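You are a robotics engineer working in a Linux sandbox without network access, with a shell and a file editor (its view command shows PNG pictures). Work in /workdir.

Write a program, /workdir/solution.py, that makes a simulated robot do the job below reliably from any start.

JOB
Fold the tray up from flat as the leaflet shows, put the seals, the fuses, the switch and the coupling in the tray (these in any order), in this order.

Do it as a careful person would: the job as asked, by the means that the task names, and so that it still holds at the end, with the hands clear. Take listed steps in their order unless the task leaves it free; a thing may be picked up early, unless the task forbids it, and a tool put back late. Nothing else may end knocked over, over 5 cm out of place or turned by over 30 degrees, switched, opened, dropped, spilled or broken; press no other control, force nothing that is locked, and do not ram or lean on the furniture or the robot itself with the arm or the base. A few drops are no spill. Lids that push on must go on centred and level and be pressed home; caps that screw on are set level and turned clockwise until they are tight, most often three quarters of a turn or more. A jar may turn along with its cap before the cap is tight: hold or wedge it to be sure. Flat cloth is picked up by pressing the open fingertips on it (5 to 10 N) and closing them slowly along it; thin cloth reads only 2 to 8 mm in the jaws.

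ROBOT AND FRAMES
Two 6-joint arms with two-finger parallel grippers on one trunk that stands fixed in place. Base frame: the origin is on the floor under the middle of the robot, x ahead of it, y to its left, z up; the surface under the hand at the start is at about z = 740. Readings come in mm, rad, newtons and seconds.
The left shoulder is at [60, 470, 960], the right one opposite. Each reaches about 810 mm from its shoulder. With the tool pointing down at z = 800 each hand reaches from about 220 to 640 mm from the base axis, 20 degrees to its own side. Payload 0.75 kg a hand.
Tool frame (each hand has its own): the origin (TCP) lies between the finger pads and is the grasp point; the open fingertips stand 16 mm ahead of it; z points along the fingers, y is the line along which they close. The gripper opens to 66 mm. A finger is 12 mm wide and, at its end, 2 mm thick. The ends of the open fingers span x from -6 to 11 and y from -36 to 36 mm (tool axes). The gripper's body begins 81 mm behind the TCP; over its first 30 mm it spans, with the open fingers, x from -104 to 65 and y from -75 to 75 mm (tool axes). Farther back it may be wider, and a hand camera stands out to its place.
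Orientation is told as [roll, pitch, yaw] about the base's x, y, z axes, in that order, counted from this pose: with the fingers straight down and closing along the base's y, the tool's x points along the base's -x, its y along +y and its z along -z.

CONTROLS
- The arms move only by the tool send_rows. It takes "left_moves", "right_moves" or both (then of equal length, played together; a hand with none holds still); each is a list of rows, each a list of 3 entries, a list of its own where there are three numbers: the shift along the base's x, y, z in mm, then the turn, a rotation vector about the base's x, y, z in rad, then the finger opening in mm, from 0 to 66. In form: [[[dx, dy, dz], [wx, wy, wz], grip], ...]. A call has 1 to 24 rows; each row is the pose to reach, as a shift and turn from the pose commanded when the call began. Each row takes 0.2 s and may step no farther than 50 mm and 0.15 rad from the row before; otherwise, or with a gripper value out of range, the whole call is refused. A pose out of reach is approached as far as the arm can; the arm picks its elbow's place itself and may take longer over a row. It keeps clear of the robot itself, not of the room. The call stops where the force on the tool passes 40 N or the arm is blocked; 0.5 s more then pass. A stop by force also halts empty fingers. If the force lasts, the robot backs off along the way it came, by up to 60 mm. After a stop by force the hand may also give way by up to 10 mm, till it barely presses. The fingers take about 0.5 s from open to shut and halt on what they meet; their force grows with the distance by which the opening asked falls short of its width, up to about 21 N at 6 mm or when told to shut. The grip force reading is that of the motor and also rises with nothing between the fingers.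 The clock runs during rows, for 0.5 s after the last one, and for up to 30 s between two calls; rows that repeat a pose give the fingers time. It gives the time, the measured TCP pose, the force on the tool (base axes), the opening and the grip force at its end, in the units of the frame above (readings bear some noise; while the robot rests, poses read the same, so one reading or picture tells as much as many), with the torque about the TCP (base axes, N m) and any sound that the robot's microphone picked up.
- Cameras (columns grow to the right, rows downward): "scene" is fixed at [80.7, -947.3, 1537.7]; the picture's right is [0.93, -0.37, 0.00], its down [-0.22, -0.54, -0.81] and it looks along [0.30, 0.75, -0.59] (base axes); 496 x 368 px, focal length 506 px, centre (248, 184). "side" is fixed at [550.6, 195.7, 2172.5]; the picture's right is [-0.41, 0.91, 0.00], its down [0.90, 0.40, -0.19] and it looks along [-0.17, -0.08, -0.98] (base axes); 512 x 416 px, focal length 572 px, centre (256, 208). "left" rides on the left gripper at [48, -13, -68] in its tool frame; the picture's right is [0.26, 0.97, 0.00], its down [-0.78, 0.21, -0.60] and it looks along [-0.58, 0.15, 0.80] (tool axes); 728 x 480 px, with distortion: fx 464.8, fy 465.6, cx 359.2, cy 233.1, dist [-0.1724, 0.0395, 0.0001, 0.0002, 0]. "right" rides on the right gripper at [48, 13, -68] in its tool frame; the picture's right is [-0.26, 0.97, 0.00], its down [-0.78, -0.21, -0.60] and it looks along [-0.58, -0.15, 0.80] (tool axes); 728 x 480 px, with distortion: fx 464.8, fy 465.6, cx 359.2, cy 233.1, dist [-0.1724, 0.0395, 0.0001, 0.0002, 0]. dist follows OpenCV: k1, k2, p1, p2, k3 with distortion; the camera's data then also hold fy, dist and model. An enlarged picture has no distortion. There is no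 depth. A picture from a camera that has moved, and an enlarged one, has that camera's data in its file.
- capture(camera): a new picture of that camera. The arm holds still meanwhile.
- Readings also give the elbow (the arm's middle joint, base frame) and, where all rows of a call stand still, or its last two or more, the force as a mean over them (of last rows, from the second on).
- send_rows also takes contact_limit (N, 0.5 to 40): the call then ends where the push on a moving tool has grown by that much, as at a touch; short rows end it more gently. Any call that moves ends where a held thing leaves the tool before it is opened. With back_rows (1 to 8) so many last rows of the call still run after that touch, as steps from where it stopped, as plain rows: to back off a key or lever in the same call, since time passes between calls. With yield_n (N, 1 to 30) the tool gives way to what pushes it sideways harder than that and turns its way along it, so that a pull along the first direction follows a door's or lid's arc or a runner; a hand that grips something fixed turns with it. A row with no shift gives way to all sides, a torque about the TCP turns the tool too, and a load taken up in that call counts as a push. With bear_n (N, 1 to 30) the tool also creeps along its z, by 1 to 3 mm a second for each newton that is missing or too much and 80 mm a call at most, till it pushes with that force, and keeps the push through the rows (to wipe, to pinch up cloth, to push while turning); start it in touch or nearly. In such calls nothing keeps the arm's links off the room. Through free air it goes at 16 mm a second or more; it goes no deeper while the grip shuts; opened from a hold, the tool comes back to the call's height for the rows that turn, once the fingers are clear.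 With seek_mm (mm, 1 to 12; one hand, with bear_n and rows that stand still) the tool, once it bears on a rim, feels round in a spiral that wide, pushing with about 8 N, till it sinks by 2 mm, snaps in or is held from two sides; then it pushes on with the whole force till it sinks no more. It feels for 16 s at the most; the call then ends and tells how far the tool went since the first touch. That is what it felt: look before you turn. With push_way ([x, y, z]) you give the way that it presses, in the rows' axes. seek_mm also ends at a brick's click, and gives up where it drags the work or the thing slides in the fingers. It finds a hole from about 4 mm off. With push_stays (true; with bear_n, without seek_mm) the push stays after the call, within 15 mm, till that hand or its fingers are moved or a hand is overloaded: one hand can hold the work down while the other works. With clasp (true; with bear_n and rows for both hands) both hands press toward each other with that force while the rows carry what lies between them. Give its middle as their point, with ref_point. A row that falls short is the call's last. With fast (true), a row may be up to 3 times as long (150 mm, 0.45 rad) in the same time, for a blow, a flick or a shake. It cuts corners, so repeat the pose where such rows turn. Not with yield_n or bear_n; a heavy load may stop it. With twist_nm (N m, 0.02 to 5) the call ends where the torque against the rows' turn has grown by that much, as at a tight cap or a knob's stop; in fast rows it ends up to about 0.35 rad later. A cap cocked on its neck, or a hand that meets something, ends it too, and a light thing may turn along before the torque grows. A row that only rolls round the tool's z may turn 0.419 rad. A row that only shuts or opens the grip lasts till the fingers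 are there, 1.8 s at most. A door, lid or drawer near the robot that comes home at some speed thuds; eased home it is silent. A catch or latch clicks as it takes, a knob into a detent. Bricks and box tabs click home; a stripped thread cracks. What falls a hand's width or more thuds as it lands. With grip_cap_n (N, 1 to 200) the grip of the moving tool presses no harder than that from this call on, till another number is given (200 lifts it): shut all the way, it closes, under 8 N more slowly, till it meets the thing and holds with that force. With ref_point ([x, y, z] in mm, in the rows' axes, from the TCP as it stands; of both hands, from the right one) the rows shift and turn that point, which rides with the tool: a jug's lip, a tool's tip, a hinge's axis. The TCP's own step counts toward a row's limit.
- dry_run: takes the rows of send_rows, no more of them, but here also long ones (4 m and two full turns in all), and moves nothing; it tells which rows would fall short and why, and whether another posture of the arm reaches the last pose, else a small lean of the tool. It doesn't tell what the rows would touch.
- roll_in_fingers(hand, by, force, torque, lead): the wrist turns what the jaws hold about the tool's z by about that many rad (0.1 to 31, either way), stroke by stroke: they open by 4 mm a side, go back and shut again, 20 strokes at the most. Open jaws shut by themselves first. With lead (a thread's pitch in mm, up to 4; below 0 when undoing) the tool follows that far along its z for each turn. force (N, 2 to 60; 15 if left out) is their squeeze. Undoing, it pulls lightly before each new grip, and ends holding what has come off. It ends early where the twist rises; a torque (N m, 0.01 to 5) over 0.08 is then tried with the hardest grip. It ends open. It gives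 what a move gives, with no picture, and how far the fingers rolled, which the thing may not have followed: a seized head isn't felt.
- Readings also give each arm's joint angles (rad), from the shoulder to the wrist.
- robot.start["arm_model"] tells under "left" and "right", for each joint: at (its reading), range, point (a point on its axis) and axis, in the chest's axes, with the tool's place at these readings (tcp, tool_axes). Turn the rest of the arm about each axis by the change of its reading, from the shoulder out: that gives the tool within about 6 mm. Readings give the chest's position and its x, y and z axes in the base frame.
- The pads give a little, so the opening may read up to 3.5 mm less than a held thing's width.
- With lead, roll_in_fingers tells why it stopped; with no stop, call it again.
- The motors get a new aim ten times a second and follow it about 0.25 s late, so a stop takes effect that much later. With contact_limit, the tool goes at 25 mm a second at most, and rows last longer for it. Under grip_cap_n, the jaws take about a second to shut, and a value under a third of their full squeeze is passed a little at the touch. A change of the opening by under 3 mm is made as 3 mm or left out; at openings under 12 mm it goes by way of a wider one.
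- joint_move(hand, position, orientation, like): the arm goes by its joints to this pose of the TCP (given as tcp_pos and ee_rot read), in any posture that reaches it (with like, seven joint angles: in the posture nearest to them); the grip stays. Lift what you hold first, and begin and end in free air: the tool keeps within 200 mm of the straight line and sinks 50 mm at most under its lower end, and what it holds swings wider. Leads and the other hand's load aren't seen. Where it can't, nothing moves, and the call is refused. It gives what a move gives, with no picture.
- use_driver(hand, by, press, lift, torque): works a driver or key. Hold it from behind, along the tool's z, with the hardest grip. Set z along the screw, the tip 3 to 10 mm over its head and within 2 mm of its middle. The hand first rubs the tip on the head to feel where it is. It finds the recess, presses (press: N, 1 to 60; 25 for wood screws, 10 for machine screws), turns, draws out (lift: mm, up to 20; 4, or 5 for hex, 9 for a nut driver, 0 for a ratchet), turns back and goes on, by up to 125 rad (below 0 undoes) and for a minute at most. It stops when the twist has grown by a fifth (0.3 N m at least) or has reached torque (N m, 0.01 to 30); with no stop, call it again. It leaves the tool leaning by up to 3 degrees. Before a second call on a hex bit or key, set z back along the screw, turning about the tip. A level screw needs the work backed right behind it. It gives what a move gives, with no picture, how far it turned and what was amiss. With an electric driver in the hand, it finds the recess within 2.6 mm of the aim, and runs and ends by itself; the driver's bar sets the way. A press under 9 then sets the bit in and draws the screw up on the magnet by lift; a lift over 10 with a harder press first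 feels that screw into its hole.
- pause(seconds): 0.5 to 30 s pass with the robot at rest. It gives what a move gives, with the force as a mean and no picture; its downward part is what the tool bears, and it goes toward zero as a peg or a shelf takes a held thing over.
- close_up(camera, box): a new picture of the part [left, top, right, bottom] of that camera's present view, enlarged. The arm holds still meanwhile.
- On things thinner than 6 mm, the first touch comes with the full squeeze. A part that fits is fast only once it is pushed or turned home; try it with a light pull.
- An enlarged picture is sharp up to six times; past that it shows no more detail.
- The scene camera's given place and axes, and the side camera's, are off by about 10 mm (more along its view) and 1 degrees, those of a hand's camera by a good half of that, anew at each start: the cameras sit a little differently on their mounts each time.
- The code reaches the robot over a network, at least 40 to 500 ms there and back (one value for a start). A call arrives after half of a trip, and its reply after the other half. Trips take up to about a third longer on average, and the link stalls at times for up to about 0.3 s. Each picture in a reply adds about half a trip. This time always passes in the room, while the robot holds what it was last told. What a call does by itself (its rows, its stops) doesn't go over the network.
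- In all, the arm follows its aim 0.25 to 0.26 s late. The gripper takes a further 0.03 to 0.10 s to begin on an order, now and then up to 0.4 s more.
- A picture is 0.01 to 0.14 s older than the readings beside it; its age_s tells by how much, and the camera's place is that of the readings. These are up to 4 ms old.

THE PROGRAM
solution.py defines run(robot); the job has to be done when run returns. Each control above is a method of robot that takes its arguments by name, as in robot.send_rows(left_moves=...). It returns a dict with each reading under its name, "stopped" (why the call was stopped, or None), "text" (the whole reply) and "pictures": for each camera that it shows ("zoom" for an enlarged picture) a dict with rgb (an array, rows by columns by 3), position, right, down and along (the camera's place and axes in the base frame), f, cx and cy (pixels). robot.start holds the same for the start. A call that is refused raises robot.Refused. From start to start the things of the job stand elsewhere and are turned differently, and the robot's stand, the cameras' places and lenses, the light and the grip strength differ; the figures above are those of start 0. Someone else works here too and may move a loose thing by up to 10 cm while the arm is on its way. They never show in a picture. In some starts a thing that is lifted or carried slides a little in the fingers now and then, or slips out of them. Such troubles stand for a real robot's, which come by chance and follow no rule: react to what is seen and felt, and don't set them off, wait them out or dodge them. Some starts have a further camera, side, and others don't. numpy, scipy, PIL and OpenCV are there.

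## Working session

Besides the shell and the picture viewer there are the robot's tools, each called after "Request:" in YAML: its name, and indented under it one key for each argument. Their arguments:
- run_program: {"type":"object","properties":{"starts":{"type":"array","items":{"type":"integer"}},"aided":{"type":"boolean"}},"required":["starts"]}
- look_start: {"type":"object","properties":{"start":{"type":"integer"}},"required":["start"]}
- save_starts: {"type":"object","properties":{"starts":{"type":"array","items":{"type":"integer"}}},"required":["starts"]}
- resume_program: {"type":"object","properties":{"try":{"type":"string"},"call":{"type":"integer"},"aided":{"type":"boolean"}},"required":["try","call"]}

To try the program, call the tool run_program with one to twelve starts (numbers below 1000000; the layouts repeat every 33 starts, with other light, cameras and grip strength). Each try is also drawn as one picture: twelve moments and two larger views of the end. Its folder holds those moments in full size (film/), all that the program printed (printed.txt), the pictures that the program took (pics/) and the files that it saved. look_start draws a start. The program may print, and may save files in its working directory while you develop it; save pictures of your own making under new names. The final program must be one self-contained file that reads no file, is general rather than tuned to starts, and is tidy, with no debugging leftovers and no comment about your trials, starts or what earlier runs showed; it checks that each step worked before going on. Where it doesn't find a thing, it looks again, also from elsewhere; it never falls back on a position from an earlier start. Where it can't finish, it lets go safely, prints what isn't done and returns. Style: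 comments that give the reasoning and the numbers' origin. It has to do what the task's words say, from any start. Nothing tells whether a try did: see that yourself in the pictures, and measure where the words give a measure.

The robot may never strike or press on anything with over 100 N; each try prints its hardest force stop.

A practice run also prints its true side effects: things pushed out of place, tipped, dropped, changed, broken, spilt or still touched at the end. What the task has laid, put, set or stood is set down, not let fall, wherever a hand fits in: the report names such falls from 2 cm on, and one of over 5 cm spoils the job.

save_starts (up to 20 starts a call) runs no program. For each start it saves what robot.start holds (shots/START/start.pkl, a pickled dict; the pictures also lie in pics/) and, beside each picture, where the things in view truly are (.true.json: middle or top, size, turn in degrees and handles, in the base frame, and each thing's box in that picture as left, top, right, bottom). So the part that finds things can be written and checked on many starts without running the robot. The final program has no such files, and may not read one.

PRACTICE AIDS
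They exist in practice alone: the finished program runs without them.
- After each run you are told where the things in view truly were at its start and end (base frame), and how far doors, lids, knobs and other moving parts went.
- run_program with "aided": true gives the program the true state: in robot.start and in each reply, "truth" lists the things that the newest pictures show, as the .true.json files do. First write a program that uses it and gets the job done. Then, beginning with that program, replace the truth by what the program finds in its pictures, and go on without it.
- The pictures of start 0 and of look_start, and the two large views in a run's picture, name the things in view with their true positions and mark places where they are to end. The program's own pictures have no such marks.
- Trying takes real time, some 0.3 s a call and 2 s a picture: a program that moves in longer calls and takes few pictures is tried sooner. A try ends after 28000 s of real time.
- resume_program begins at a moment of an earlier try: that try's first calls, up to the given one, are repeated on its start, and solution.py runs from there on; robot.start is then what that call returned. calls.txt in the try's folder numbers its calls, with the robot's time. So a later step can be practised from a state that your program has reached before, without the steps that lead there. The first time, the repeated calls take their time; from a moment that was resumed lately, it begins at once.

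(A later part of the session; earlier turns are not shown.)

View /workdir/my/a.png

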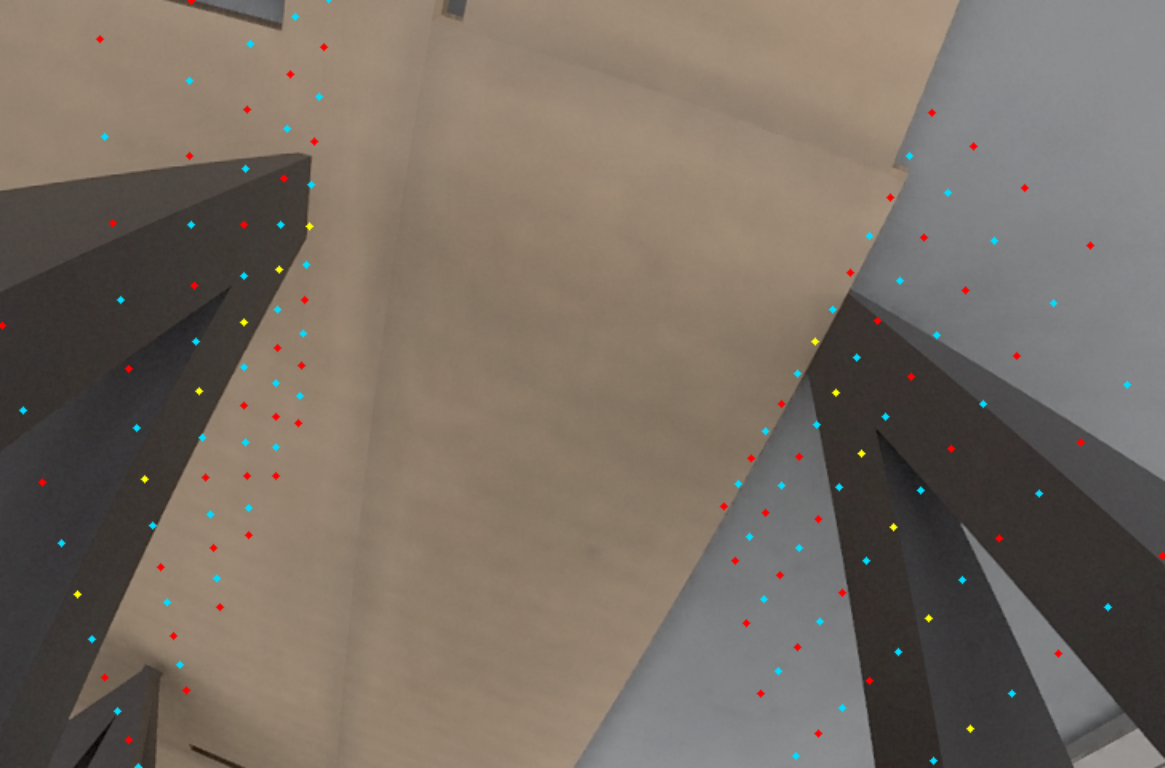

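```bash
cd /workdir; ls; cat b.sh; cat src/10_math.py src/20_arm.py
```

```text
__pycache__
a1.py
a2.py
a3.py
a4.py
a5.py
a6.py
a7.py
a8.py
b.sh
e.py
kin.py
lib0.py
mock.py
mont.py
my
pics
runs
shots
solution.py
src
start0
vis.py
# usage: sh b.sh [checkpoint file]  -> solution.py = src + dev + e.py
cd /workdir; cat src/[0-9]*.py src/dev.py e.py > solution.py
if [ -n "$1" ]; then echo "CK='$(base64 -w0 $1)'" >> solution.py; fi
python3 -m py_compile solution.py
import time

import cv2
import numpy as np
from scipy.ndimage import map_coordinates
from scipy.optimize import least_squares
from scipy.spatial.transform import Rotation

# ---------------------------------------------------------------- geometry

TABLE = 740.0
UP = np.array([0.0, 0.0, 1.0])
FINGERS_DOWN = np.diag([-1.0, 1.0, -1.0])  # the tool's axes at roll = pitch = yaw = 0
rad, deg, norm = np.radians, np.degrees, np.linalg.norm


class Failed(Exception):
    """A step could not be done."""


def vec(*v):
    return np.array(v, float)


def unit(v):
    return np.asarray(v, float) / norm(v)


def turn(rotvec):
    return cv2.Rodrigues(np.asarray(rotvec, float))[0]


def rotvec(R):
    return Rotation.from_matrix(R).as_rotvec()


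def rot_x(a):
    c, s = np.cos(a), np.sin(a)
    return np.array([[1, 0, 0], [0, c, -s], [0, s, c]])


def rot_y(a):
    c, s = np.cos(a), np.sin(a)
    return np.array([[c, 0, s], [0, 1, 0], [-s, 0, c]])


def rot_z(a):
    c, s = np.cos(a), np.sin(a)
    return np.array([[c, -s, 0], [s, c, 0], [0, 0, 1]])


def wrap(a, period=2 * np.pi):
    return (a + period / 2) % period - period / 2


def tool_axes(along, x_hint):
    """Tool orientation whose fingers point `along` and whose x is nearest to `x_hint`."""
    z = unit(along)
    x = unit(np.asarray(x_hint, float) - z * (z @ x_hint))
    return np.column_stack([x, np.cross(z, x), z])


# ---------------------------------------------------------------- the arms

# Link sizes as robot.start["arm_model"] gives them; the fingertips stand 16 mm ahead of the TCP.
ELBOW = vec(59.55, 0, 300)
UPPER_ARM, ELBOW_BEND = norm(ELBOW), np.arctan2(ELBOW[0], ELBOW[2])
FOREARM, HAND, TIP = 300.0, 199.7, 16.0
JOINT_LOW = vec(-3.0, -1.75, 0.45, -2.2, 0.2, -3.0)    # ranges, less a stretched elbow or wrist
JOINT_HIGH = vec(3.0, 1.15, 3.05, 2.2, 2.14, 3.0)
STIFFNESS = vec(145, 200, 360, 55, 110, 30) * 1000     # N mm per rad, from pressing on the bench


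class Pose:
    """Where a hand is to be: the point `at` (tool axes, from the middle of the fingertips) goes to
    `point`; `push` is the force (N) that it is to put on what it touches there."""

    def __init__(self, point, R, gap=0.0, at=(0, 0, 0), push=(0, 0, 0)):
        self.R, self.gap, self.at = R, float(gap), vec(*at)
        self.point, self.push = vec(*point), vec(*push)

    @property
    def tip(self):
        return self.point - self.R @ self.at

    def but(self, shift=(0, 0, 0), gap=None, push=None):
        return Pose(self.point + shift, self.R, self.gap if gap is None else gap, self.at,
                    self.push if push is None else push)

    def toward(self, other, t):
        start = self.tip + self.R @ other.at
        return Pose(start + t * (other.point - start), turn(t * rotvec(other.R @ self.R.T)) @ self.R,
                    self.gap + t * (other.gap - self.gap), other.at, self.push + t * (other.push - self.push))


class Arm:
    """One arm: its kinematics, its calibration and what its motors were last told."""

    def __init__(self, name):
        self.name = name
        self.side = 1 if name == "left" else -1
        self.shoulder = vec(60, 470 * self.side, 960)
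        # Errors found by calibration: joint zeros (6), the hand camera's shift and turn on its
        # mount (3 + 3), and the shift and turn of the whole arm (3 + 3).
        self.errors = np.zeros(18)
        self.q = self.aim = self.told = self.goal = self.lag = None
        self.gap = 66.0

    def forward(self, q):
        """TCP and tool axes as the robot itself reckons them from joint angles."""
        m = -self.side
        R = rot_z(m * q[0]) @ rot_y(q[1])
        p = self.shoulder + R @ ELBOW
        R = R @ rot_y(q[2])
        p = p + R[:, 2] * FOREARM
        R = R @ rot_z(m * q[3]) @ rot_y(q[4]) @ rot_z(m * q[5])
        return p + R[:, 2] * HAND, R

    def inverse(self, p, R):
        """Joint angles for a TCP pose (elbow up, wrist bent down), or None."""
        m = -self.side
        w = p - R[:, 2] * HAND - self.shoulder
        c = (w @ w - UPPER_ARM ** 2 - FOREARM ** 2) / (2 * UPPER_ARM * FOREARM)
        if abs(c) > 1:
            return None
        bend, azimuth = np.arccos(c), np.arctan2(w[1], w[0])
        lean = np.arctan2(np.hypot(w[0], w[1]), w[2]) - np.arctan2(FOREARM * np.sin(bend), UPPER_ARM + FOREARM * c)
        M = (rot_z(azimuth) @ rot_y(lean + bend)).T @ R
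        return vec(m * azimuth, lean - ELBOW_BEND, bend + ELBOW_BEND, m * np.arctan2(M[1, 2], M[0, 2]),
                   np.arccos(np.clip(M[2, 2], -1, 1)), m * np.arctan2(M[2, 1], -M[2, 0]))

    def true_tool(self, q=None, errors=None):
        """Where the middle of the fingertips truly is, and the tool's true axes."""
        e = self.errors if errors is None else errors
        p, R = self.forward((self.q if q is None else q) + e[:6])
        B = turn(e[15:18])
        return self.shoulder + e[12:15] + B @ (p + R[:, 2] * TIP - self.shoulder), B @ R

    def joints_for(self, pose):
        """Joint readings at which the hand truly has this pose, or None if it is out of reach."""
        e = self.errors
        B = turn(-e[15:18])
        R = B @ pose.R
        q = self.inverse(self.shoulder + B @ (pose.tip - e[12:15] - self.shoulder) - R[:, 2] * TIP, R)
        if q is None or (q < JOINT_LOW).any() or (q > JOINT_HIGH).any():
            return None
        return q - e[:6]

    def where(self, at=(0, 0, 0)):
        tip, R = self.true_tool()
        return tip + R @ at

    def slack(self, q):
        """How far the aim must lead each joint to move it backward and forward. Friction makes this
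        dead band; at shoulder and elbow it is lopsided, as gravity helps one way."""
        reach = np.sin(q[1] + ELBOW_BEND)
        return (vec(-3.3, -22.6 - 33 * reach, -12.5, -3.5, -4, -3.5) / 1000,
                vec(3.3, 2.1 - 7 * reach, 2.1, 3.5, 4.5, 3.5) / 1000)

    def give(self, q, pose):
        """How far the aim must lie beyond each joint for the hand to push with pose.push."""
        if not pose.push.any():
            return np.zeros(6)
        points = [p + R @ (pose.at + TIP * UP) for p, R in map(self.forward, q + np.vstack([np.zeros(6), 1e-5 * np.eye(6)]))]
        return (np.array(points[1:]) - points[0]) / 1e-5 @ pose.push / STIFFNESS

    def aims_along(self, poses):
        """Motor aims that take the joints through these poses in spite of their friction."""
        aims, q, lag, give = [], self.goal_q, self.lag, self.give(self.goal_q, self.goal)
        for pose in poses:
            new = self.joints_for(pose)
            if new is None:
                raise Failed(f"the {self.name} hand can't reach {pose.tip.round()}")
            # The lead swings over to the other side of the band within 1/12 of the band's width.
            new_give = self.give(new, pose)
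            lag = np.clip(lag + 12 * (new - q + new_give - give), *self.slack(new))
            q, give = new, new_give
            aims.append((q + lag + give, pose, q, lag))
        return aims
```

```bash
cd /workdir; cat src/30_rig.py src/40_vision.py
```

```text
class Rig:
    """The robot, moved in true coordinates."""

    def __init__(self, robot):
        self.robot = robot
        self.left, self.right = self.arms = Arm("left"), Arm("right")
        self.heard = []
        self.read(robot.start)

    def read(self, reply):
        self.reply = reply
        for arm in self.arms:
            # The TCP reading is less noisy than the joints' own.
            R = Rotation.from_euler("xyz", reply[arm.name + "_ee_rot"]).as_matrix() @ FINGERS_DOWN
            joints = np.delete(reply[arm.name + "_joint angles"], 2)
            q = arm.inverse(vec(*reply[arm.name + "_tcp_pos"]), R)
            arm.q = q if q is not None and abs(q - joints).max() < 0.02 else joints
            arm.gap = reply[arm.name + "_finger_gap"]
            arm.force = vec(*reply[arm.name + "_wrist_force"])
        return reply

    def jump(self, arm, pose):
        """Move by the joints through free air. This also makes the motors' aim known exactly."""
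        q = arm.joints_for(pose)
        if q is None:
            raise Failed(f"the {arm.name} hand can't reach {pose.tip.round()}")
        p, R = arm.forward(q)
        self.read(self.robot.joint_move(hand=arm.name, position=p.tolist(), like=np.insert(q, 2, 0).tolist(),
                                        orientation=Rotation.from_matrix(R @ FINGERS_DOWN).as_euler("xyz").tolist()))
        self.resync(arm, q, pose.gap if arm.goal is None else arm.goal.gap)

    def resync(self, arm, aim, gap):
        """Go on from where the arm has truly got to."""
        arm.aim, arm.goal_q, arm.lag = aim, arm.q, np.clip(aim - arm.q, *arm.slack(arm.q))
        arm.goal = Pose(*arm.true_tool(), gap)

    def move(self, ways, step=25.0, **options):
        """Take each arm through its list of poses, `step` mm a row; the n-th poses are reached
        together. Returns why the robot stopped short, or None."""
        ways = {arm: way if isinstance(way, list) else [way] for arm, way in ways.items()}
        fine = {arm: [] for arm in ways}
        for i in range(max(map(len, ways.values()))):
            legs = {arm: (fine[arm][-1] if fine[arm] else arm.goal, way[min(i, len(way) - 1)])
                    for arm, way in ways.items()}
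            # A turn counts as the arc that it makes 220 mm out, about the hand's length.
            size = max(max(norm(b.tip - a.tip), 220 * norm(rotvec(b.R @ a.R.T))) for a, b in legs.values())
            n = max(1, int(np.ceil(size / step - 1e-6)))
            for arm, (a, b) in legs.items():
                fine[arm] += [a.toward(b, k / n) for k in range(1, n + 1)]
        return self.play({arm: arm.aims_along(poses) for arm, poses in fine.items()}, **options)

    def play(self, aims, **options):
        rows = []
        last = {arm: arm.aim for arm in aims}
        for i in range(len(next(iter(aims.values())))):
            parts = 1  # a row may step 50 mm and 0.15 rad at most
            for arm in aims:
                (p, R), (p2, R2) = arm.forward(last[arm]), arm.forward(aims[arm][i][0])
                parts = max(parts, int(max(norm(p2 - p) / 45, norm(rotvec(R2 @ R.T)) / 0.14)) + 1)
            rows += [{arm: (last[arm] + (aims[arm][i][0] - last[arm]) * k / parts, *aims[arm][i][1:]) for arm in aims}
                     for k in range(1, parts + 1)]
            last = {arm: aims[arm][i][0] for arm in aims}
        for i in range(0, len(rows), 24):
            batch, moves = rows[i:i + 24], {}
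            for arm in aims:
                p0, R0 = arm.forward(arm.aim)
                moves[arm.name + "_moves"] = [[(p - p0).tolist(), rotvec(R @ R0.T).tolist(), row[arm][1].gap]
                                              for row in batch for p, R in [arm.forward(row[arm][0])]]
            reply = self.read(self.robot.send_rows(**moves, **options))
            self.heard.append(reply["text"])
            for arm in aims:
                arm.aim, arm.goal, arm.goal_q, arm.lag = batch[-1][arm]
            if reply["stopped"]:
                for arm in aims:
                    self.resync(arm, arm.q, arm.goal.gap)
                return reply["stopped"]
        return None

    def settle(self, arm, within=0.7, tries=3, axes=(0, 1, 2)):
        """Nudge a hand in free air till it is where it was sent."""
        for _ in range(tries):
            if norm((arm.where(arm.goal.at) - arm.goal.point)[list(axes)]) < within:
                break
            miss = arm.goal_q - arm.q
            low, high = arm.slack(arm.q)
            # A joint that has to go on is led by what it lacks; one that has to go back crosses the band.
            lead = arm.aim - arm.q
            lag = np.where(miss > 0, np.maximum(lead, high), np.minimum(lead, low))
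            lag = np.where(abs(miss) < 0.0008, arm.aim - arm.goal_q, lag)
            self.play({arm: [(arm.goal_q + lag, arm.goal, arm.goal_q, lag)]})

    def look(self, camera):
        return View(self.robot.capture(camera=camera)["pictures"][camera], self, camera)


# ---------------------------------------------------------------- pictures

class View:
    """A picture with its camera. A hand camera's place follows from the arm's calibration."""

    def __init__(self, picture, rig, camera):
        self.data, self.rgb, self.camera = picture, picture["rgb"], camera
        self.place = vec(*picture["position"])
        self.axes = Rotation.from_matrix(np.column_stack([picture[k] for k in ("right", "down", "along")])).as_matrix()
        self.arm = next((arm for arm in rig.arms if arm.name == camera), None)
        if self.arm:
            self.q = self.arm.q
            p, R = self.arm.forward(self.q)
            self.mount = R.T @ (self.place - p) - TIP * UP, R.T @ self.axes
            self.place, self.axes = self.pose_with(self.arm.errors)

    def pose_with(self, errors):
        tip, R = self.arm.true_tool(self.q, errors)
        return tip + R @ (self.mount[0] + errors[6:9]), R @ turn(errors[9:12]) @ self.mount[1]

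    def pixels(self, points, place=None, axes=None):
        """Pixels of points in the base frame (far off the picture for those behind the camera)."""
        d = self.data
        c = (points - (self.place if place is None else place)) @ (self.axes if axes is None else axes)
        depth = np.maximum(c[..., 2], 1e-3)
        x, y = c[..., 0] / depth, c[..., 1] / depth
        if "dist" in d:
            k, r = d["dist"], np.minimum(x * x + y * y, 1.6)
            f = 1 + k[0] * r + k[1] * r * r + k[4] * r ** 3
            x, y = x * f + 2 * k[2] * x * y + k[3] * (r + 2 * x * x), y * f + k[2] * (r + 2 * y * y) + 2 * k[3] * x * y
        return np.stack([d["cx"] + d["f"] * x, d["cy"] + d.get("fy", d["f"]) * y], -1)

    def rays(self, pixels):
        d = self.data
        K = np.array([[d["f"], 0, d["cx"]], [0, d.get("fy", d["f"]), d["cy"]], [0, 0, 1]])
        xy = cv2.undistortPoints(np.asarray(pixels, float).reshape(-1, 1, 2), K, vec(*d.get("dist", [0] * 5)))[:, 0]
        return np.c_[xy, np.ones(len(xy))] @ self.axes.T

    def on_plane(self, pixels, z):
        rays = self.rays(pixels)
        return self.place + rays * ((z - self.place[2]) / rays[:, 2:])


# ---------------------------------------------------------------- the blank

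# Tray frame: origin on the bench under the middle of the floor, y along the tray, x across it, away
# from the robot. Sizes are measured in rectified pictures of the flat blank.
CARD = 3.0
HALF_WIDTH, HALF_LENGTH, WALL = 66.5, 108.2, 53.0
OUTLINE = [(119.3, 0), (119.3, 105.5), (117.3, 105.5), (114.8, 142.3), (101.6, 167.4), (73.5, 167.4), (69.8, 163.5),
           (68, 162), (64, 162), (61, 219), (48, 219), (46, 222), (24, 222), (22, 219), (0, 219)]
SLOT = [(21.1, 99.7), (21.1, 104.4), (48.7, 104.4), (48.7, 99.7)]


def blank_edges():
    """Points on the flat blank's top edges: place, outward normal, and whether it is a fine cut."""
    lines = [(OUTLINE[i], OUTLINE[i + 1], 0) for i in (0, 2, 3, 4, 8, 9, 13)]
    lines += [(SLOT[i], SLOT[(i + 1) % 4], 1) for i in range(4)]
    lines += [((69.8, 160), (69.8, 108), 1), ((68, 116), (68, 160), 1)]
    rows = []
    for mirror in ((1, 1), (1, -1), (-1, 1), (-1, -1)):
        for a, b, fine in lines:
            a, d = vec(*a), vec(*b) - a
            n = max(1, int(norm(d) / 3))
            rows += [[*(a + d * (i + 0.5) / n) * mirror, CARD, *unit([d[1], -d[0]]) * mirror, 0, fine] for i in range(n)]
    rows = np.array(rows)
    return rows[:, :3], rows[:, 3:6], rows[:, 6] > 0


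EDGE_POINTS, EDGE_NORMALS, EDGE_FINE = blank_edges()


class Frame:
    """The tray's place on the bench."""

    def __init__(self, x, y, yaw):
        self.numbers, self.yaw = vec(x, y, yaw), yaw
        self.origin, self.R = vec(x, y, TABLE), rot_z(yaw)

    def at(self, *p):
        return self.origin + np.asarray(p[0] if len(p) == 1 else p, float) @ self.R.T

    def way(self, *v):
        return np.asarray(v[0] if len(v) == 1 else v, float) @ self.R.T

    def local(self, p):
        return (p - self.origin) @ self.R


class Sighting:
    """Edges of the blank found in one picture: model points, the pixels they lie at, and the normals there."""

    def __init__(self, view):
        self.view = view
        rgb = view.rgb.astype(np.float32)
        # Red less blue is high on the card's face, and low on the bench and on the card's dark cut edges.
        self.brown = cv2.GaussianBlur(rgb[..., 0] - rgb[..., 2], (0, 0), 0.7)
        self.level = np.percentile(self.brown, 97)
        light = rgb.max(-1)
        dark = (light < 0.42 * np.percentile(light, 80)) & (self.brown < 0.3 * self.level)
        self.hidden = cv2.dilate(cv2.morphologyEx(dark.astype(np.uint8), cv2.MORPH_OPEN, np.ones((15, 15))), np.ones((11, 11)))

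    def search(self, tray, place, axes, reach):
        use = ~EDGE_FINE if reach > 10 else np.ones(len(EDGE_FINE), bool)
        points, normals = EDGE_POINTS[use], EDGE_NORMALS[use]
        uv, beside, out = (self.view.pixels(tray.at(points + d), place, axes) for d in (0, np.cross(UP, normals), normals))
        h, w = self.brown.shape
        ok = (uv > 4).all(1) & (uv < (w - 4, h - 4)).all(1)
        points, uv, n, out = points[ok], uv[ok], (beside - uv)[ok, ::-1] * (1, -1), (out - uv)[ok]
        n *= (np.sign((n * out).sum(1)) / norm(n, axis=1))[:, None]
        s = np.arange(-reach - 1, reach + 1.01, 0.5)
        line = uv[:, None] + s[:, None] * n[:, None] - 0.5
        profile = map_coordinates(self.brown, [line[..., 1], line[..., 0]], order=1, mode="nearest")
        fall, s = profile[:, :-4] - profile[:, 4:], s[2:-2]
        i, r = np.clip(fall.argmax(1), 1, len(s) - 2), np.arange(len(uv))
        a, b, c = fall[r, i - 1], fall[r, i], fall[r, i + 1]
        found = uv + (s[i] + 0.5 * np.clip((a - c) / np.minimum(a - 2 * b + c, -1e-6) / 2, -1, 1))[:, None] * n
        cell = np.clip(found.astype(int), 0, (w - 1, h - 1))
        ok = (b > 0.18 * self.level) & (self.hidden[cell[:, 1], cell[:, 0]] == 0)
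        self.points, self.found, self.normals = points[ok], found[ok], n[ok]

    def misses(self, tray, place, axes):
        return ((self.view.pixels(tray.at(self.points), place, axes) - self.found) * self.normals).sum(1)

    def fit_camera(self, tray, reaches=(40, 25, 12, 6, 3, 2)):
        """Find the camera's pose against the blank. Returns whether the outline fits."""
        place, axes = self.view.place, self.view.axes
        x = np.zeros(6)
        for reach in reaches:
            self.search(tray, place + x[:3], turn(x[3:]) @ axes, reach)
            if len(self.points) < 25:
                return False
            prior = max(1, reach / 4) / vec(20, 20, 20, 0.08, 0.08, 0.08)
            fit = least_squares(lambda x: np.r_[self.misses(tray, place + x[:3], turn(x[3:]) @ axes), x * prior], x,
                                loss="cauchy", f_scale=max(0.4, reach / 6), x_scale=[1, 1, 1, 0.005, 0.005, 0.005])
            x = fit.x
        # The camera's pose in the tray's frame, and a weight that tells how well each part of it is known.
        self.place, self.axes = tray.local(place + x[:3]), tray.R.T @ turn(x[3:]) @ axes
        J = fit.jac[:-6] @ np.kron(np.eye(2), tray.R)
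        floor = np.diag(vec(0.3, 0.3, 0.3, 0.0015, 0.0015, 0.0015) ** 2)
        self.weight = np.linalg.cholesky(np.linalg.inv(np.linalg.inv(J.T @ J + np.diag(prior ** 2) / 100) + floor)).T
        self.miss = np.median(abs(fit.fun[:-6]))
        return self.miss < 0.45

    def pose_miss(self, tray, errors):
        place, axes = self.view.pose_with(errors)
        return self.weight @ np.r_[tray.local(place) - self.place, rotvec(tray.R.T @ axes @ self.axes.T)]


# What the task says of the errors: joints some degrees, camera mounts about 6 mm and 0.6 degrees.
ERROR_SIZES = vec(0.02, 0.01, 0.01, 0.05, 0.03, 0.03, 6, 6, 6, 0.012, 0.012, 0.012, 1.5, 1.5, 1.5, 0.003, 0.003, 0.003)


def calibrate(rig, sightings, tray):
    """Fit both arms' errors and the blank's place to hand-camera sightings of the blank at rest."""
    def misses(x):
        errors = dict(zip(rig.arms, x[3:].reshape(2, 18) * ERROR_SIZES))
        frame = Frame(*tray.numbers + x[:3] * (10, 10, 0.05))
        return np.concatenate([s.pose_miss(frame, errors[s.view.arm]) for s in sightings] + [x[:3] / 3, x[3:]])
    fit = least_squares(misses, np.r_[0, 0, 0, rig.left.errors / ERROR_SIZES, rig.right.errors / ERROR_SIZES],
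                        loss="soft_l1", f_scale=2)
    rig.left.errors, rig.right.errors = fit.x[3:].reshape(2, 18) * ERROR_SIZES
    return Frame(*tray.numbers + fit.x[:3] * (10, 10, 0.05)), np.sqrt(np.mean(fit.fun[:6 * len(sightings)] ** 2))
```

```bash
cd /workdir; cat src/dev.py e.py mock.py mont.py
```

```text
import pickle
np.set_printoptions(precision=1,suppress=True,linewidth=170)
LOG=open('log.txt','w')
def say(*a): print(*a,file=LOG,flush=True)
TRUTH={}
def truth_of(r):
    for t in r.get('truth',[]) or []: TRUTH[t['name']]=t
def true_tray():
    t=TRUTH; c=t['tray']['centre']; return Frame(c[0],c[1],wrap(rad(t['tray']['yaw']+90),np.pi))
def zoom(rig,c,P,half):
    v=View(START[c],rig,c); u,w=v.pixels(P); k=half*v.data['f']/((P-v.place)@v.axes[:,2]); H,W=v.rgb.shape[:2]
    r=rig.robot.close_up(camera=c,box=[int(x) for x in(max(0,u-k*W/H),max(0,w-k),min(W,u+k*W/H),min(H,w+k))]); truth_of(r); return r
def angles(rig,tray,tag='',cam='side',half=220,P=(0,0,20)):
    old=dict(TRUTH); r=zoom(rig,cam,tray.at(*P),half); t={x['name']:x for x in r['truth']}
    tt=TRUTH['tray']; say('   ##',tag,'t%.0f'%rig.reply['t'],tt['centre'],tt['yaw'],tt.get('tilt'),' '.join('%s=%.1f'%(''.join(w[0] for w in n.split()[1:]),v['now']) for n,v in sorted(t.items()) if 'now' in v and abs(v['now'])>.4))
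def tell(rig,arm,tray,tag=''):
    g=arm.goal; say('  ',tag,arm.name[0],'at',tray.local(arm.where(g.at)),'want',tray.local(g.point),'F',tray.R.T@arm.force,'gap',arm.gap,rig.reply['stopped'] or '',[l for l in rig.reply['text'].split('\n') if 'sound' in l or 'click' in l] or '')
def leaning(az,tilt,roll=0):
    "fingers lean by tilt toward azimuth az; hand camera underneath/behind at roll 0"
    return rot_z(az)@rot_y(-tilt)@FINGERS_DOWN@rot_z(roll)
def boot(robot):
    global START
    robot=Counter(robot,0); START=robot.start['pictures']; truth_of(robot.start); rig=Rig(robot); tray=true_tray()
    for arm in rig.arms: rig.jump(arm,Pose((310,330*arm.side,930),leaning(-.5*arm.side,0),66))
    S=[]
    for arm in rig.arms:
        s=arm.side
        for az,tilt,roll,h in((1.0,.1,.6,150),(1.5,.45,0,110),(.3,.3,-.8,130),(1.0,.5,0,90),(1.2,0,-.4,120)):
            R=leaning(-az*s,tilt,roll*s); d=R@vec(-.3,0,.95); p=tray.at(0,s*110,0)+d*h/d[2]; p[0]=max(p[0],290)
            rig.move({arm:Pose(p,R,66)},30); sg=Sighting(rig.look(arm.name)); ok=sg.fit_camera(tray)
            if ok: S.append(sg)
            else: say('no fit')
        rig.move({arm:Pose((310,330*s,900),leaning(-.5*s,0),66)},30)
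    tray,rms=calibrate(rig,S,tray); say('cal',tray.numbers*(1,1,57.3),rms,true_tray().numbers*(1,1,57.3))
    for arm in rig.arms: say(arm.errors/ERROR_SIZES); rig.resync(arm,arm.aim,66)
    return rig,tray

class Counter:
    def __init__(s,r,n): s.r=r; s.n=n; s.start=r.start; s.Refused=r.Refused
    def __getattr__(s,k):
        f=getattr(s.r,k)
        def g(**kw):
            s.n+=1; r=f(**kw); truth_of(r)
            if k=='capture' and not hasattr(s,'k'): s.k=1; say('capture keys',list(r),r['text'][:200])
            return r
        return g
def ckpt(name,rig,tray,**more):
    rig.read(rig.robot.pause(seconds=0.5))
    arms=[{k:(v.__dict__ if isinstance(v,Pose) else v) for k,v in a.__dict__.items()} for a in rig.arms]
    st={c:{k:(v if k!='rgb' else np.zeros(v.shape[:2]+(0,))) for k,v in p.items()} for c,p in START.items()}
    pickle.dump(dict(arms=arms,tray=tray.numbers,START=st,TRUTH=TRUTH,n=rig.robot.n,more=more),open(name+'.ck','wb')); say('CKPT',name,'call',rig.robot.n)
def resume(robot):
    global START
    import base64
    d=pickle.loads(base64.b64decode(CK)); rig=Rig(Counter(robot,d['n'])); START=d['START']; TRUTH.update(d['TRUTH'])
    for a,s in zip(rig.arms,d['arms']):
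        a.__dict__.update(s); g=Pose((0,0,0),np.eye(3)); g.__dict__.update(s['goal']); a.goal=g
    rig.read(robot.start); rig.more=d['more']
    return rig,Frame(*d['tray'])
def felt(arm):
    "force that the hand puts on things, from how far the joints lie behind their aims"
    q=arm.q; lo,hi=arm.slack(q); tau=(arm.aim-q-(lo+hi)/2)*STIFFNESS; w=1/((hi-lo)/2*STIFFNESS)
    pts=np.array([p+R@(arm.goal.at+TIP*UP) for p,R in map(arm.forward,q+np.vstack([np.zeros(6),1e-5*np.eye(6)]))]); J=(pts[1:]-pts[0])/1e-5
    return np.linalg.lstsq(J*w[:,None],tau*w,rcond=None)[0]
def tell(rig,arm,tray,tag=''):
    g=arm.goal; say('  ',tag,arm.name[0],'at',tray.local(arm.where(g.at)),'want',tray.local(g.point),'felt',tray.R.T@felt(arm),'F',tray.R.T@arm.force,'gap',arm.gap,rig.reply['stopped'] or '',[l for l in rig.reply['text'].split('\n') if 'sound' in l or 'click' in l] or '')
def relocate(rig,tray,arms=None):
    S=[]
    for arm in arms or rig.arms:
        s=arm.side; R=leaning(-1.3*s,.35,0); d=R@vec(-.3,0,.95); p=tray.at(0,s*100,0)+d*120/d[2]
        rig.move({arm:Pose(p,R,66)},30); sg=Sighting(rig.look(arm.name))
        if sg.fit_camera(tray): S.append(sg)
        else: say('no fit')
        rig.move({arm:arm.goal.but((0,s*100,0))},30)
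    f=least_squares(lambda x:np.concatenate([s.pose_miss(Frame(*x),s.view.arm.errors) for s in S]),tray.numbers,x_scale=[1,1,.01])
    say('relocated',f.x*(1,1,57.3),np.sqrt(np.mean(f.fun**2))); return Frame(*f.x)
def pinch(rig,arm,tray,side,y,N,press,top=30):
    def P(a,f=0,g=66,w=62):
        Rt=tray.R@rot_y(-rad(a)*side)@leaning(-np.pi/2*arm.side,0)
        return Pose(tray.at(57.5*side,y,3),Rt,g,(3,-w/2*np.sign((tray.R.T@Rt)[0,1])*side,0),(0,0,-f))
    def look(t=''):
        s=np.sign(arm.goal.at[1]); zoom(rig,'side',tray.at(side*90,-60,0),80); w=TRUTH['tray back wall']['now']
        i,o=tray.local(arm.where((3,s*arm.gap/2,0))),tray.local(arm.where((3,-s*arm.gap/2,0)))
        say(t,'wall %.1f tip-wall %.2f in %.1f,%.1f,%.1f out %.1f,%.1f gap %.1f grip %.1f'%(w,o[2]-52.8*np.sin(rad(w)),*i,o[0],o[1],arm.gap,rig.reply[arm.name+'_finger_force']),arm.force,rig.reply['left_torque'])
    rig.move({arm:[P(-3.5,w=66).but((0,0,70)),P(-3.5,w=66).but((0,0,8))]}); rig.move({arm:[P(-3.5,w=66),P(-3.5,press,w=66)]},3)
    rig.move({arm:[P(-3.5,press,0)]*8},grip_cap_n=N); look('N%d'%N)
    for a in (0,3,5,6,7,8,9,10,11,12,13,15,18):
        rig.move({arm:P(a,press,0)},5); look(a)
        if arm.gap<45: break
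    ok=arm.gap>45; g=arm.gap
    rig.move({arm:[P(a,0,g,g),P(a,0,g,g).but((0,0,3))]},8); rig.move({arm:[P(a/2,0,66,66).but((0,0,3)),P(-3.5,0,66,66).but((0,0,4))]},8); rig.move({arm:arm.goal.but((0,0,70))}); angles(rig,tray)
    return ok
def run(robot):
    rig,tray=resume(robot); L,R=rig.arms
    t0=true_tray(); tray0=tray
    now=lambda: Frame(*tray0.numbers+true_tray().numbers-t0.numbers)
    for N in (4,9,16): 
        if pinch(rig,L,now(),1,80,N,18): break
"""Kinematic stand-in, only to check reach and syntax of solution.py offline. usage: mock.py [start]"""
import sys,os,runpy,pickle,base64,numpy as np,time
os.makedirs('/tmp/mk',exist_ok=True); os.chdir('/tmp/mk')
G=runpy.run_path('/workdir/solution.py'); g=G['run'].__globals__
from scipy.spatial.transform import Rotation as Rot
class M:
    class Refused(Exception): pass
    def __init__(s):
        s.st=pickle.load(open('/workdir/shots/%s/start.pkl'%(sys.argv[1] if len(sys.argv)>1 else 28),'rb')); s.arms={h:g['Arm'](h) for h in('left','right')}; s.t=0; s.n=0
        s.P={h:(np.array(s.st[h+'_tcp_pos']),Rot.from_euler('xyz',s.st[h+'_ee_rot']).as_matrix()@g['FINGERS_DOWN']) for h in s.arms}; s.g={h:66 for h in s.arms}
        if 'CK' in g:
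            d=pickle.loads(base64.b64decode(g['CK']))
            for h,a in zip(s.arms,d['arms']): s.P[h]=s.arms[h].forward(a['aim'])
        s.start=s.rep(); s.start['pictures']=s.st['pictures']
        import glob,json
        s.start['truth']=[t for f in glob.glob('/workdir/shots/%s/pics/*.true.json'%(sys.argv[1] if len(sys.argv)>1 else 28)) for t in json.load(open(f))['things']]
    def rep(s):
        r=dict(stopped=None,text='',t=s.t,truth=[]); s.n+=1
        for h,(p,R) in s.P.items():
            q=s.arms[h].inverse(p,R)
            r.update({h+'_tcp_pos':p.tolist(),h+'_ee_rot':Rot.from_matrix(R@g['FINGERS_DOWN']).as_euler('xyz').tolist(),h+'_joint angles':np.insert(q,2,0).tolist(),h+'_finger_gap':s.g[h],h+'_finger_force':0,h+'_wrist_force':[0,0,0],h+'_torque':[0,0,0]})
        return r
    def send_rows(s,**k):
        for h in s.arms:
            rows=k.get(h+'_moves')
            if rows:
                pp,RR=np.zeros(3),np.eye(3)
                for d,w,gap in rows:
                    R=g['turn'](w)
                    assert np.linalg.norm(d-pp)<=50 and np.linalg.norm(g['rotvec'](R@RR.T))<=.15 and 0<=gap<=66,'row refused'
                    pp,RR=np.array(d),R
                s.P[h]=(s.P[h][0]+pp,RR@s.P[h][1]); s.g[h]=gap; n=len(rows)
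        s.t+=.2*n+.8; return s.rep()
    def joint_move(s,hand,position,orientation,like=None): s.P[hand]=(np.array(position),Rot.from_euler('xyz',orientation).as_matrix()@g['FINGERS_DOWN']); return s.rep()
    def pause(s,seconds): return s.rep()
    def capture(s,camera): r=s.rep(); r['pictures']=s.st['pictures']; return r
    def close_up(s,camera,box): r=s.rep(); r['pictures']={'zoom':s.st['pictures'][camera]}; return r
g['MOCK']=True
m=M(); G['run'](m); print('mock ok: calls',m.n,'t %.0f'%m.t)
import sys,cv2,numpy as np,glob
# usage: mont.py cols width file...
c=int(sys.argv[1]);w=int(sys.argv[2]);fs=sys.argv[3:]
ims=[]
for f in fs:
    im=cv2.imread(f); h=int(im.shape[0]*w/im.shape[1]); im=cv2.resize(im,(w,h),interpolation=cv2.INTER_AREA)
    im=(255*(im/255.)**0.75).astype(np.uint8)
    cv2.putText(im,f.split('/')[-1][:-4],(3,14),0,0.5,(0,255,255),1); ims.append(im)
H=max(i.shape[0] for i in ims);r=(len(ims)+c-1)//c
W=np.zeros((H*r,w*c,3),np.uint8)
for k,im in enumerate(ims): W[(k//c)*H:(k//c)*H+im.shape[0],(k%c)*w:(k%c+1)*w]=im
cv2.imwrite('/workdir/my/a.png',W)
```

View /workdir/start0/pics/000_scene.png

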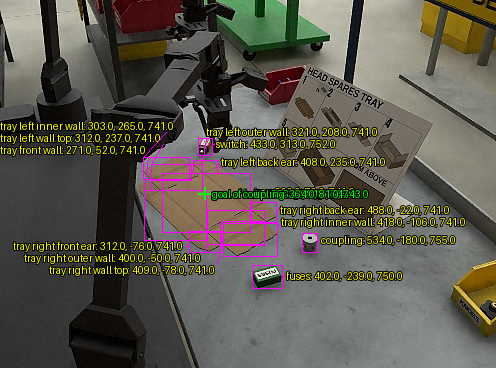

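```bash
cd /workdir; ls runs my | head -120; cat shots/28/pics/*side.true.json | head -c 3500; nproc
```

```text
my:
a.png
blank.png
f000.png
f005.png
f010.png
f015.png
f020.png
f025.png
f030.png
f035.png
f040.png
f045.png
f050.png
f055.png
f060.png
f065.png
f070.png
f075.png
f080.png
f085.png
f090.png
f095.png
f100.png
f105.png
f110.png
f115.png
f120.png
f125.png
f130.png
f135.png
fits.pkl
m_scene.png
m_side.png

runs:
003_start7
004_start28
005_start28
006_start26
007_start13
007_start7
008_start28
009_start28
010_start28
011_start28
012_start28
013_start28
014_start28
015_start28
016_start28
017_start28
018_start28
019_start1
019_start26
019_start5
020_start1
021_start1
022_start1
{"time_s": 0.0, "things": [{"name": "tray", "centre": [336.0, 2.0, 741.0], "size": [216.0, 133.0, 3.0], "yaw": -93.0, "tilt": 0, "foot_top_z": [740.0, 743.0], "box": [172, 157, 256, 250]}, {"name": "seals", "centre": [235.0, 368.0, 751.0], "size": [70.0, 45.0, 22.0], "yaw": 68.0, "tilt": 0, "foot_top_z": [740.0, 762.0], "box": [167, 334, 195, 370]}, {"name": "tray inside", "top": [340.0, 1.0, 743.0], "size": [172.0, 106.0], "yaw": -93.0}, {"name": "fuses", "centre": [249.0, -272.0, 750.0], "size": [55.0, 34.0, 20.0], "yaw": 147.0, "tilt": 0, "foot_top_z": [740.0, 760.0], "box": [278, 117, 299, 141]}, {"name": "switch", "centre": [467.0, 201.0, 752.0], "size": [73.0, 30.0, 24.0], "yaw": -29.0, "tilt": 0, "foot_top_z": [740.0, 764.0]}, {"name": "coupling", "centre": [213.0, -202.0, 755.0], "size": [34.0, 34.0, 30.0], "yaw": -114.0, "tilt": 0, "foot_top_z": [740.0, 770.0], "box": [283, 147, 296, 163]}, {"name": "tray right front ear", "centre": [237.0, -127.0, 741.0], "handles": [[239.0, -153.0, 741.0]], "moves": "turns", "axis": [-1.0, 0.06, 0.0], "pivot": [236.0, -98.0, 741.0], "now": 0.0, "shut_open":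 [90.0, 0.0], "box": [256, 163, 278, 190]}, {"name": "tray right outer wall", "centre": [328.0, -133.0, 741.0], "moves": "turns", "axis": [-1.0, 0.06, 0.0], "pivot": [330.0, -107.0, 741.0], "now": 0.0, "shut_open": [90.0, 0.0], "box": [225, 142, 266, 180]}, {"name": "tray left outer wall", "centre": [344.0, 136.0, 741.0], "moves": "turns", "axis": [1.0, -0.06, 0.0], "pivot": [342.0, 110.0, 741.0], "now": 0.0, "shut_open": [90.0, 0.0], "box": [163, 229, 213, 269]}, {"name": "tray left wall top", "centre": [345.0, 166.0, 741.0], "moves": "turns", "axis": [1.0, -0.06, 0.0], "pivot": [345.0, 163.0, 741.0], "now": 0.0, "shut_open": [90.0, 0.0], "box": [174, 251, 201, 269]}, {"name": "tray left inner wall", "centre": [347.0, 195.0, 741.0], "handles": [[348.0, 214.0, 741.0]], "moves": "turns", "axis": [1.0, -0.06, 0.0], "pivot": [346.0, 169.0, 741.0], "now": 0.0, "shut_open": [90.0, 0.0], "box": [174, 254, 200, 287]}, {"name": "tray front wall", "centre": [243.0, 7.0, 741.0], "moves": "turns", "axis": [0.06, 1.0, 0.0], "pivot": [270.0, 5.0, 741.0], "now": 0.0, "shut_open": [90.0, 0.0], "box": [214, 181, 273, 259]}, {"name": "tray right wall top", "centre": [326.0, -163.0, 741.0], "moves": "turns", "axis": [-1.0, 0.06, 0.0], "pivot": [327.0, -159.0, 741.0], "now": 0.0, "shut_open": [90.0, 0.0], "box": [225, 140, 266, 163]}, {"name": "tray left front ear", "centre": [252.0, 141.0, 741.0], "handles": [[258.0, 166.0, 741.0]], "moves": "turns", "axis": [1.0, -0.06, 0.0], "pivot": [248.0, 112.0, 741.0], "now": 0.0, "shut_open": [90.0, 0.0], "box": [203, 250, 231, 277]}, {"name": "tray right inner wall", "centre": [325.0, -192.0, 741.0], "handles": [[324.0, -210.0, 741.0]], "moves": "turns", "axis": [-1.0, 0.06, 0.0], "pivot": [326.0, -166.0, 741.0], "now": 0.0, "shut_open": [90.0, 0.0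], "box": [226, 128, 274, 161]}, {"name": "tray left back ear", "centre": [435.0, 130.0, 741.0], "handles": [[433.0, 156.0, 741.0]], "moves": "turns", "axis": [1.0, -0.06, 0.0], "pivot": [436.0, 101.0, 741.0], "now": 0.0, "shut_open": [90.0, 0.0]}]}2
```

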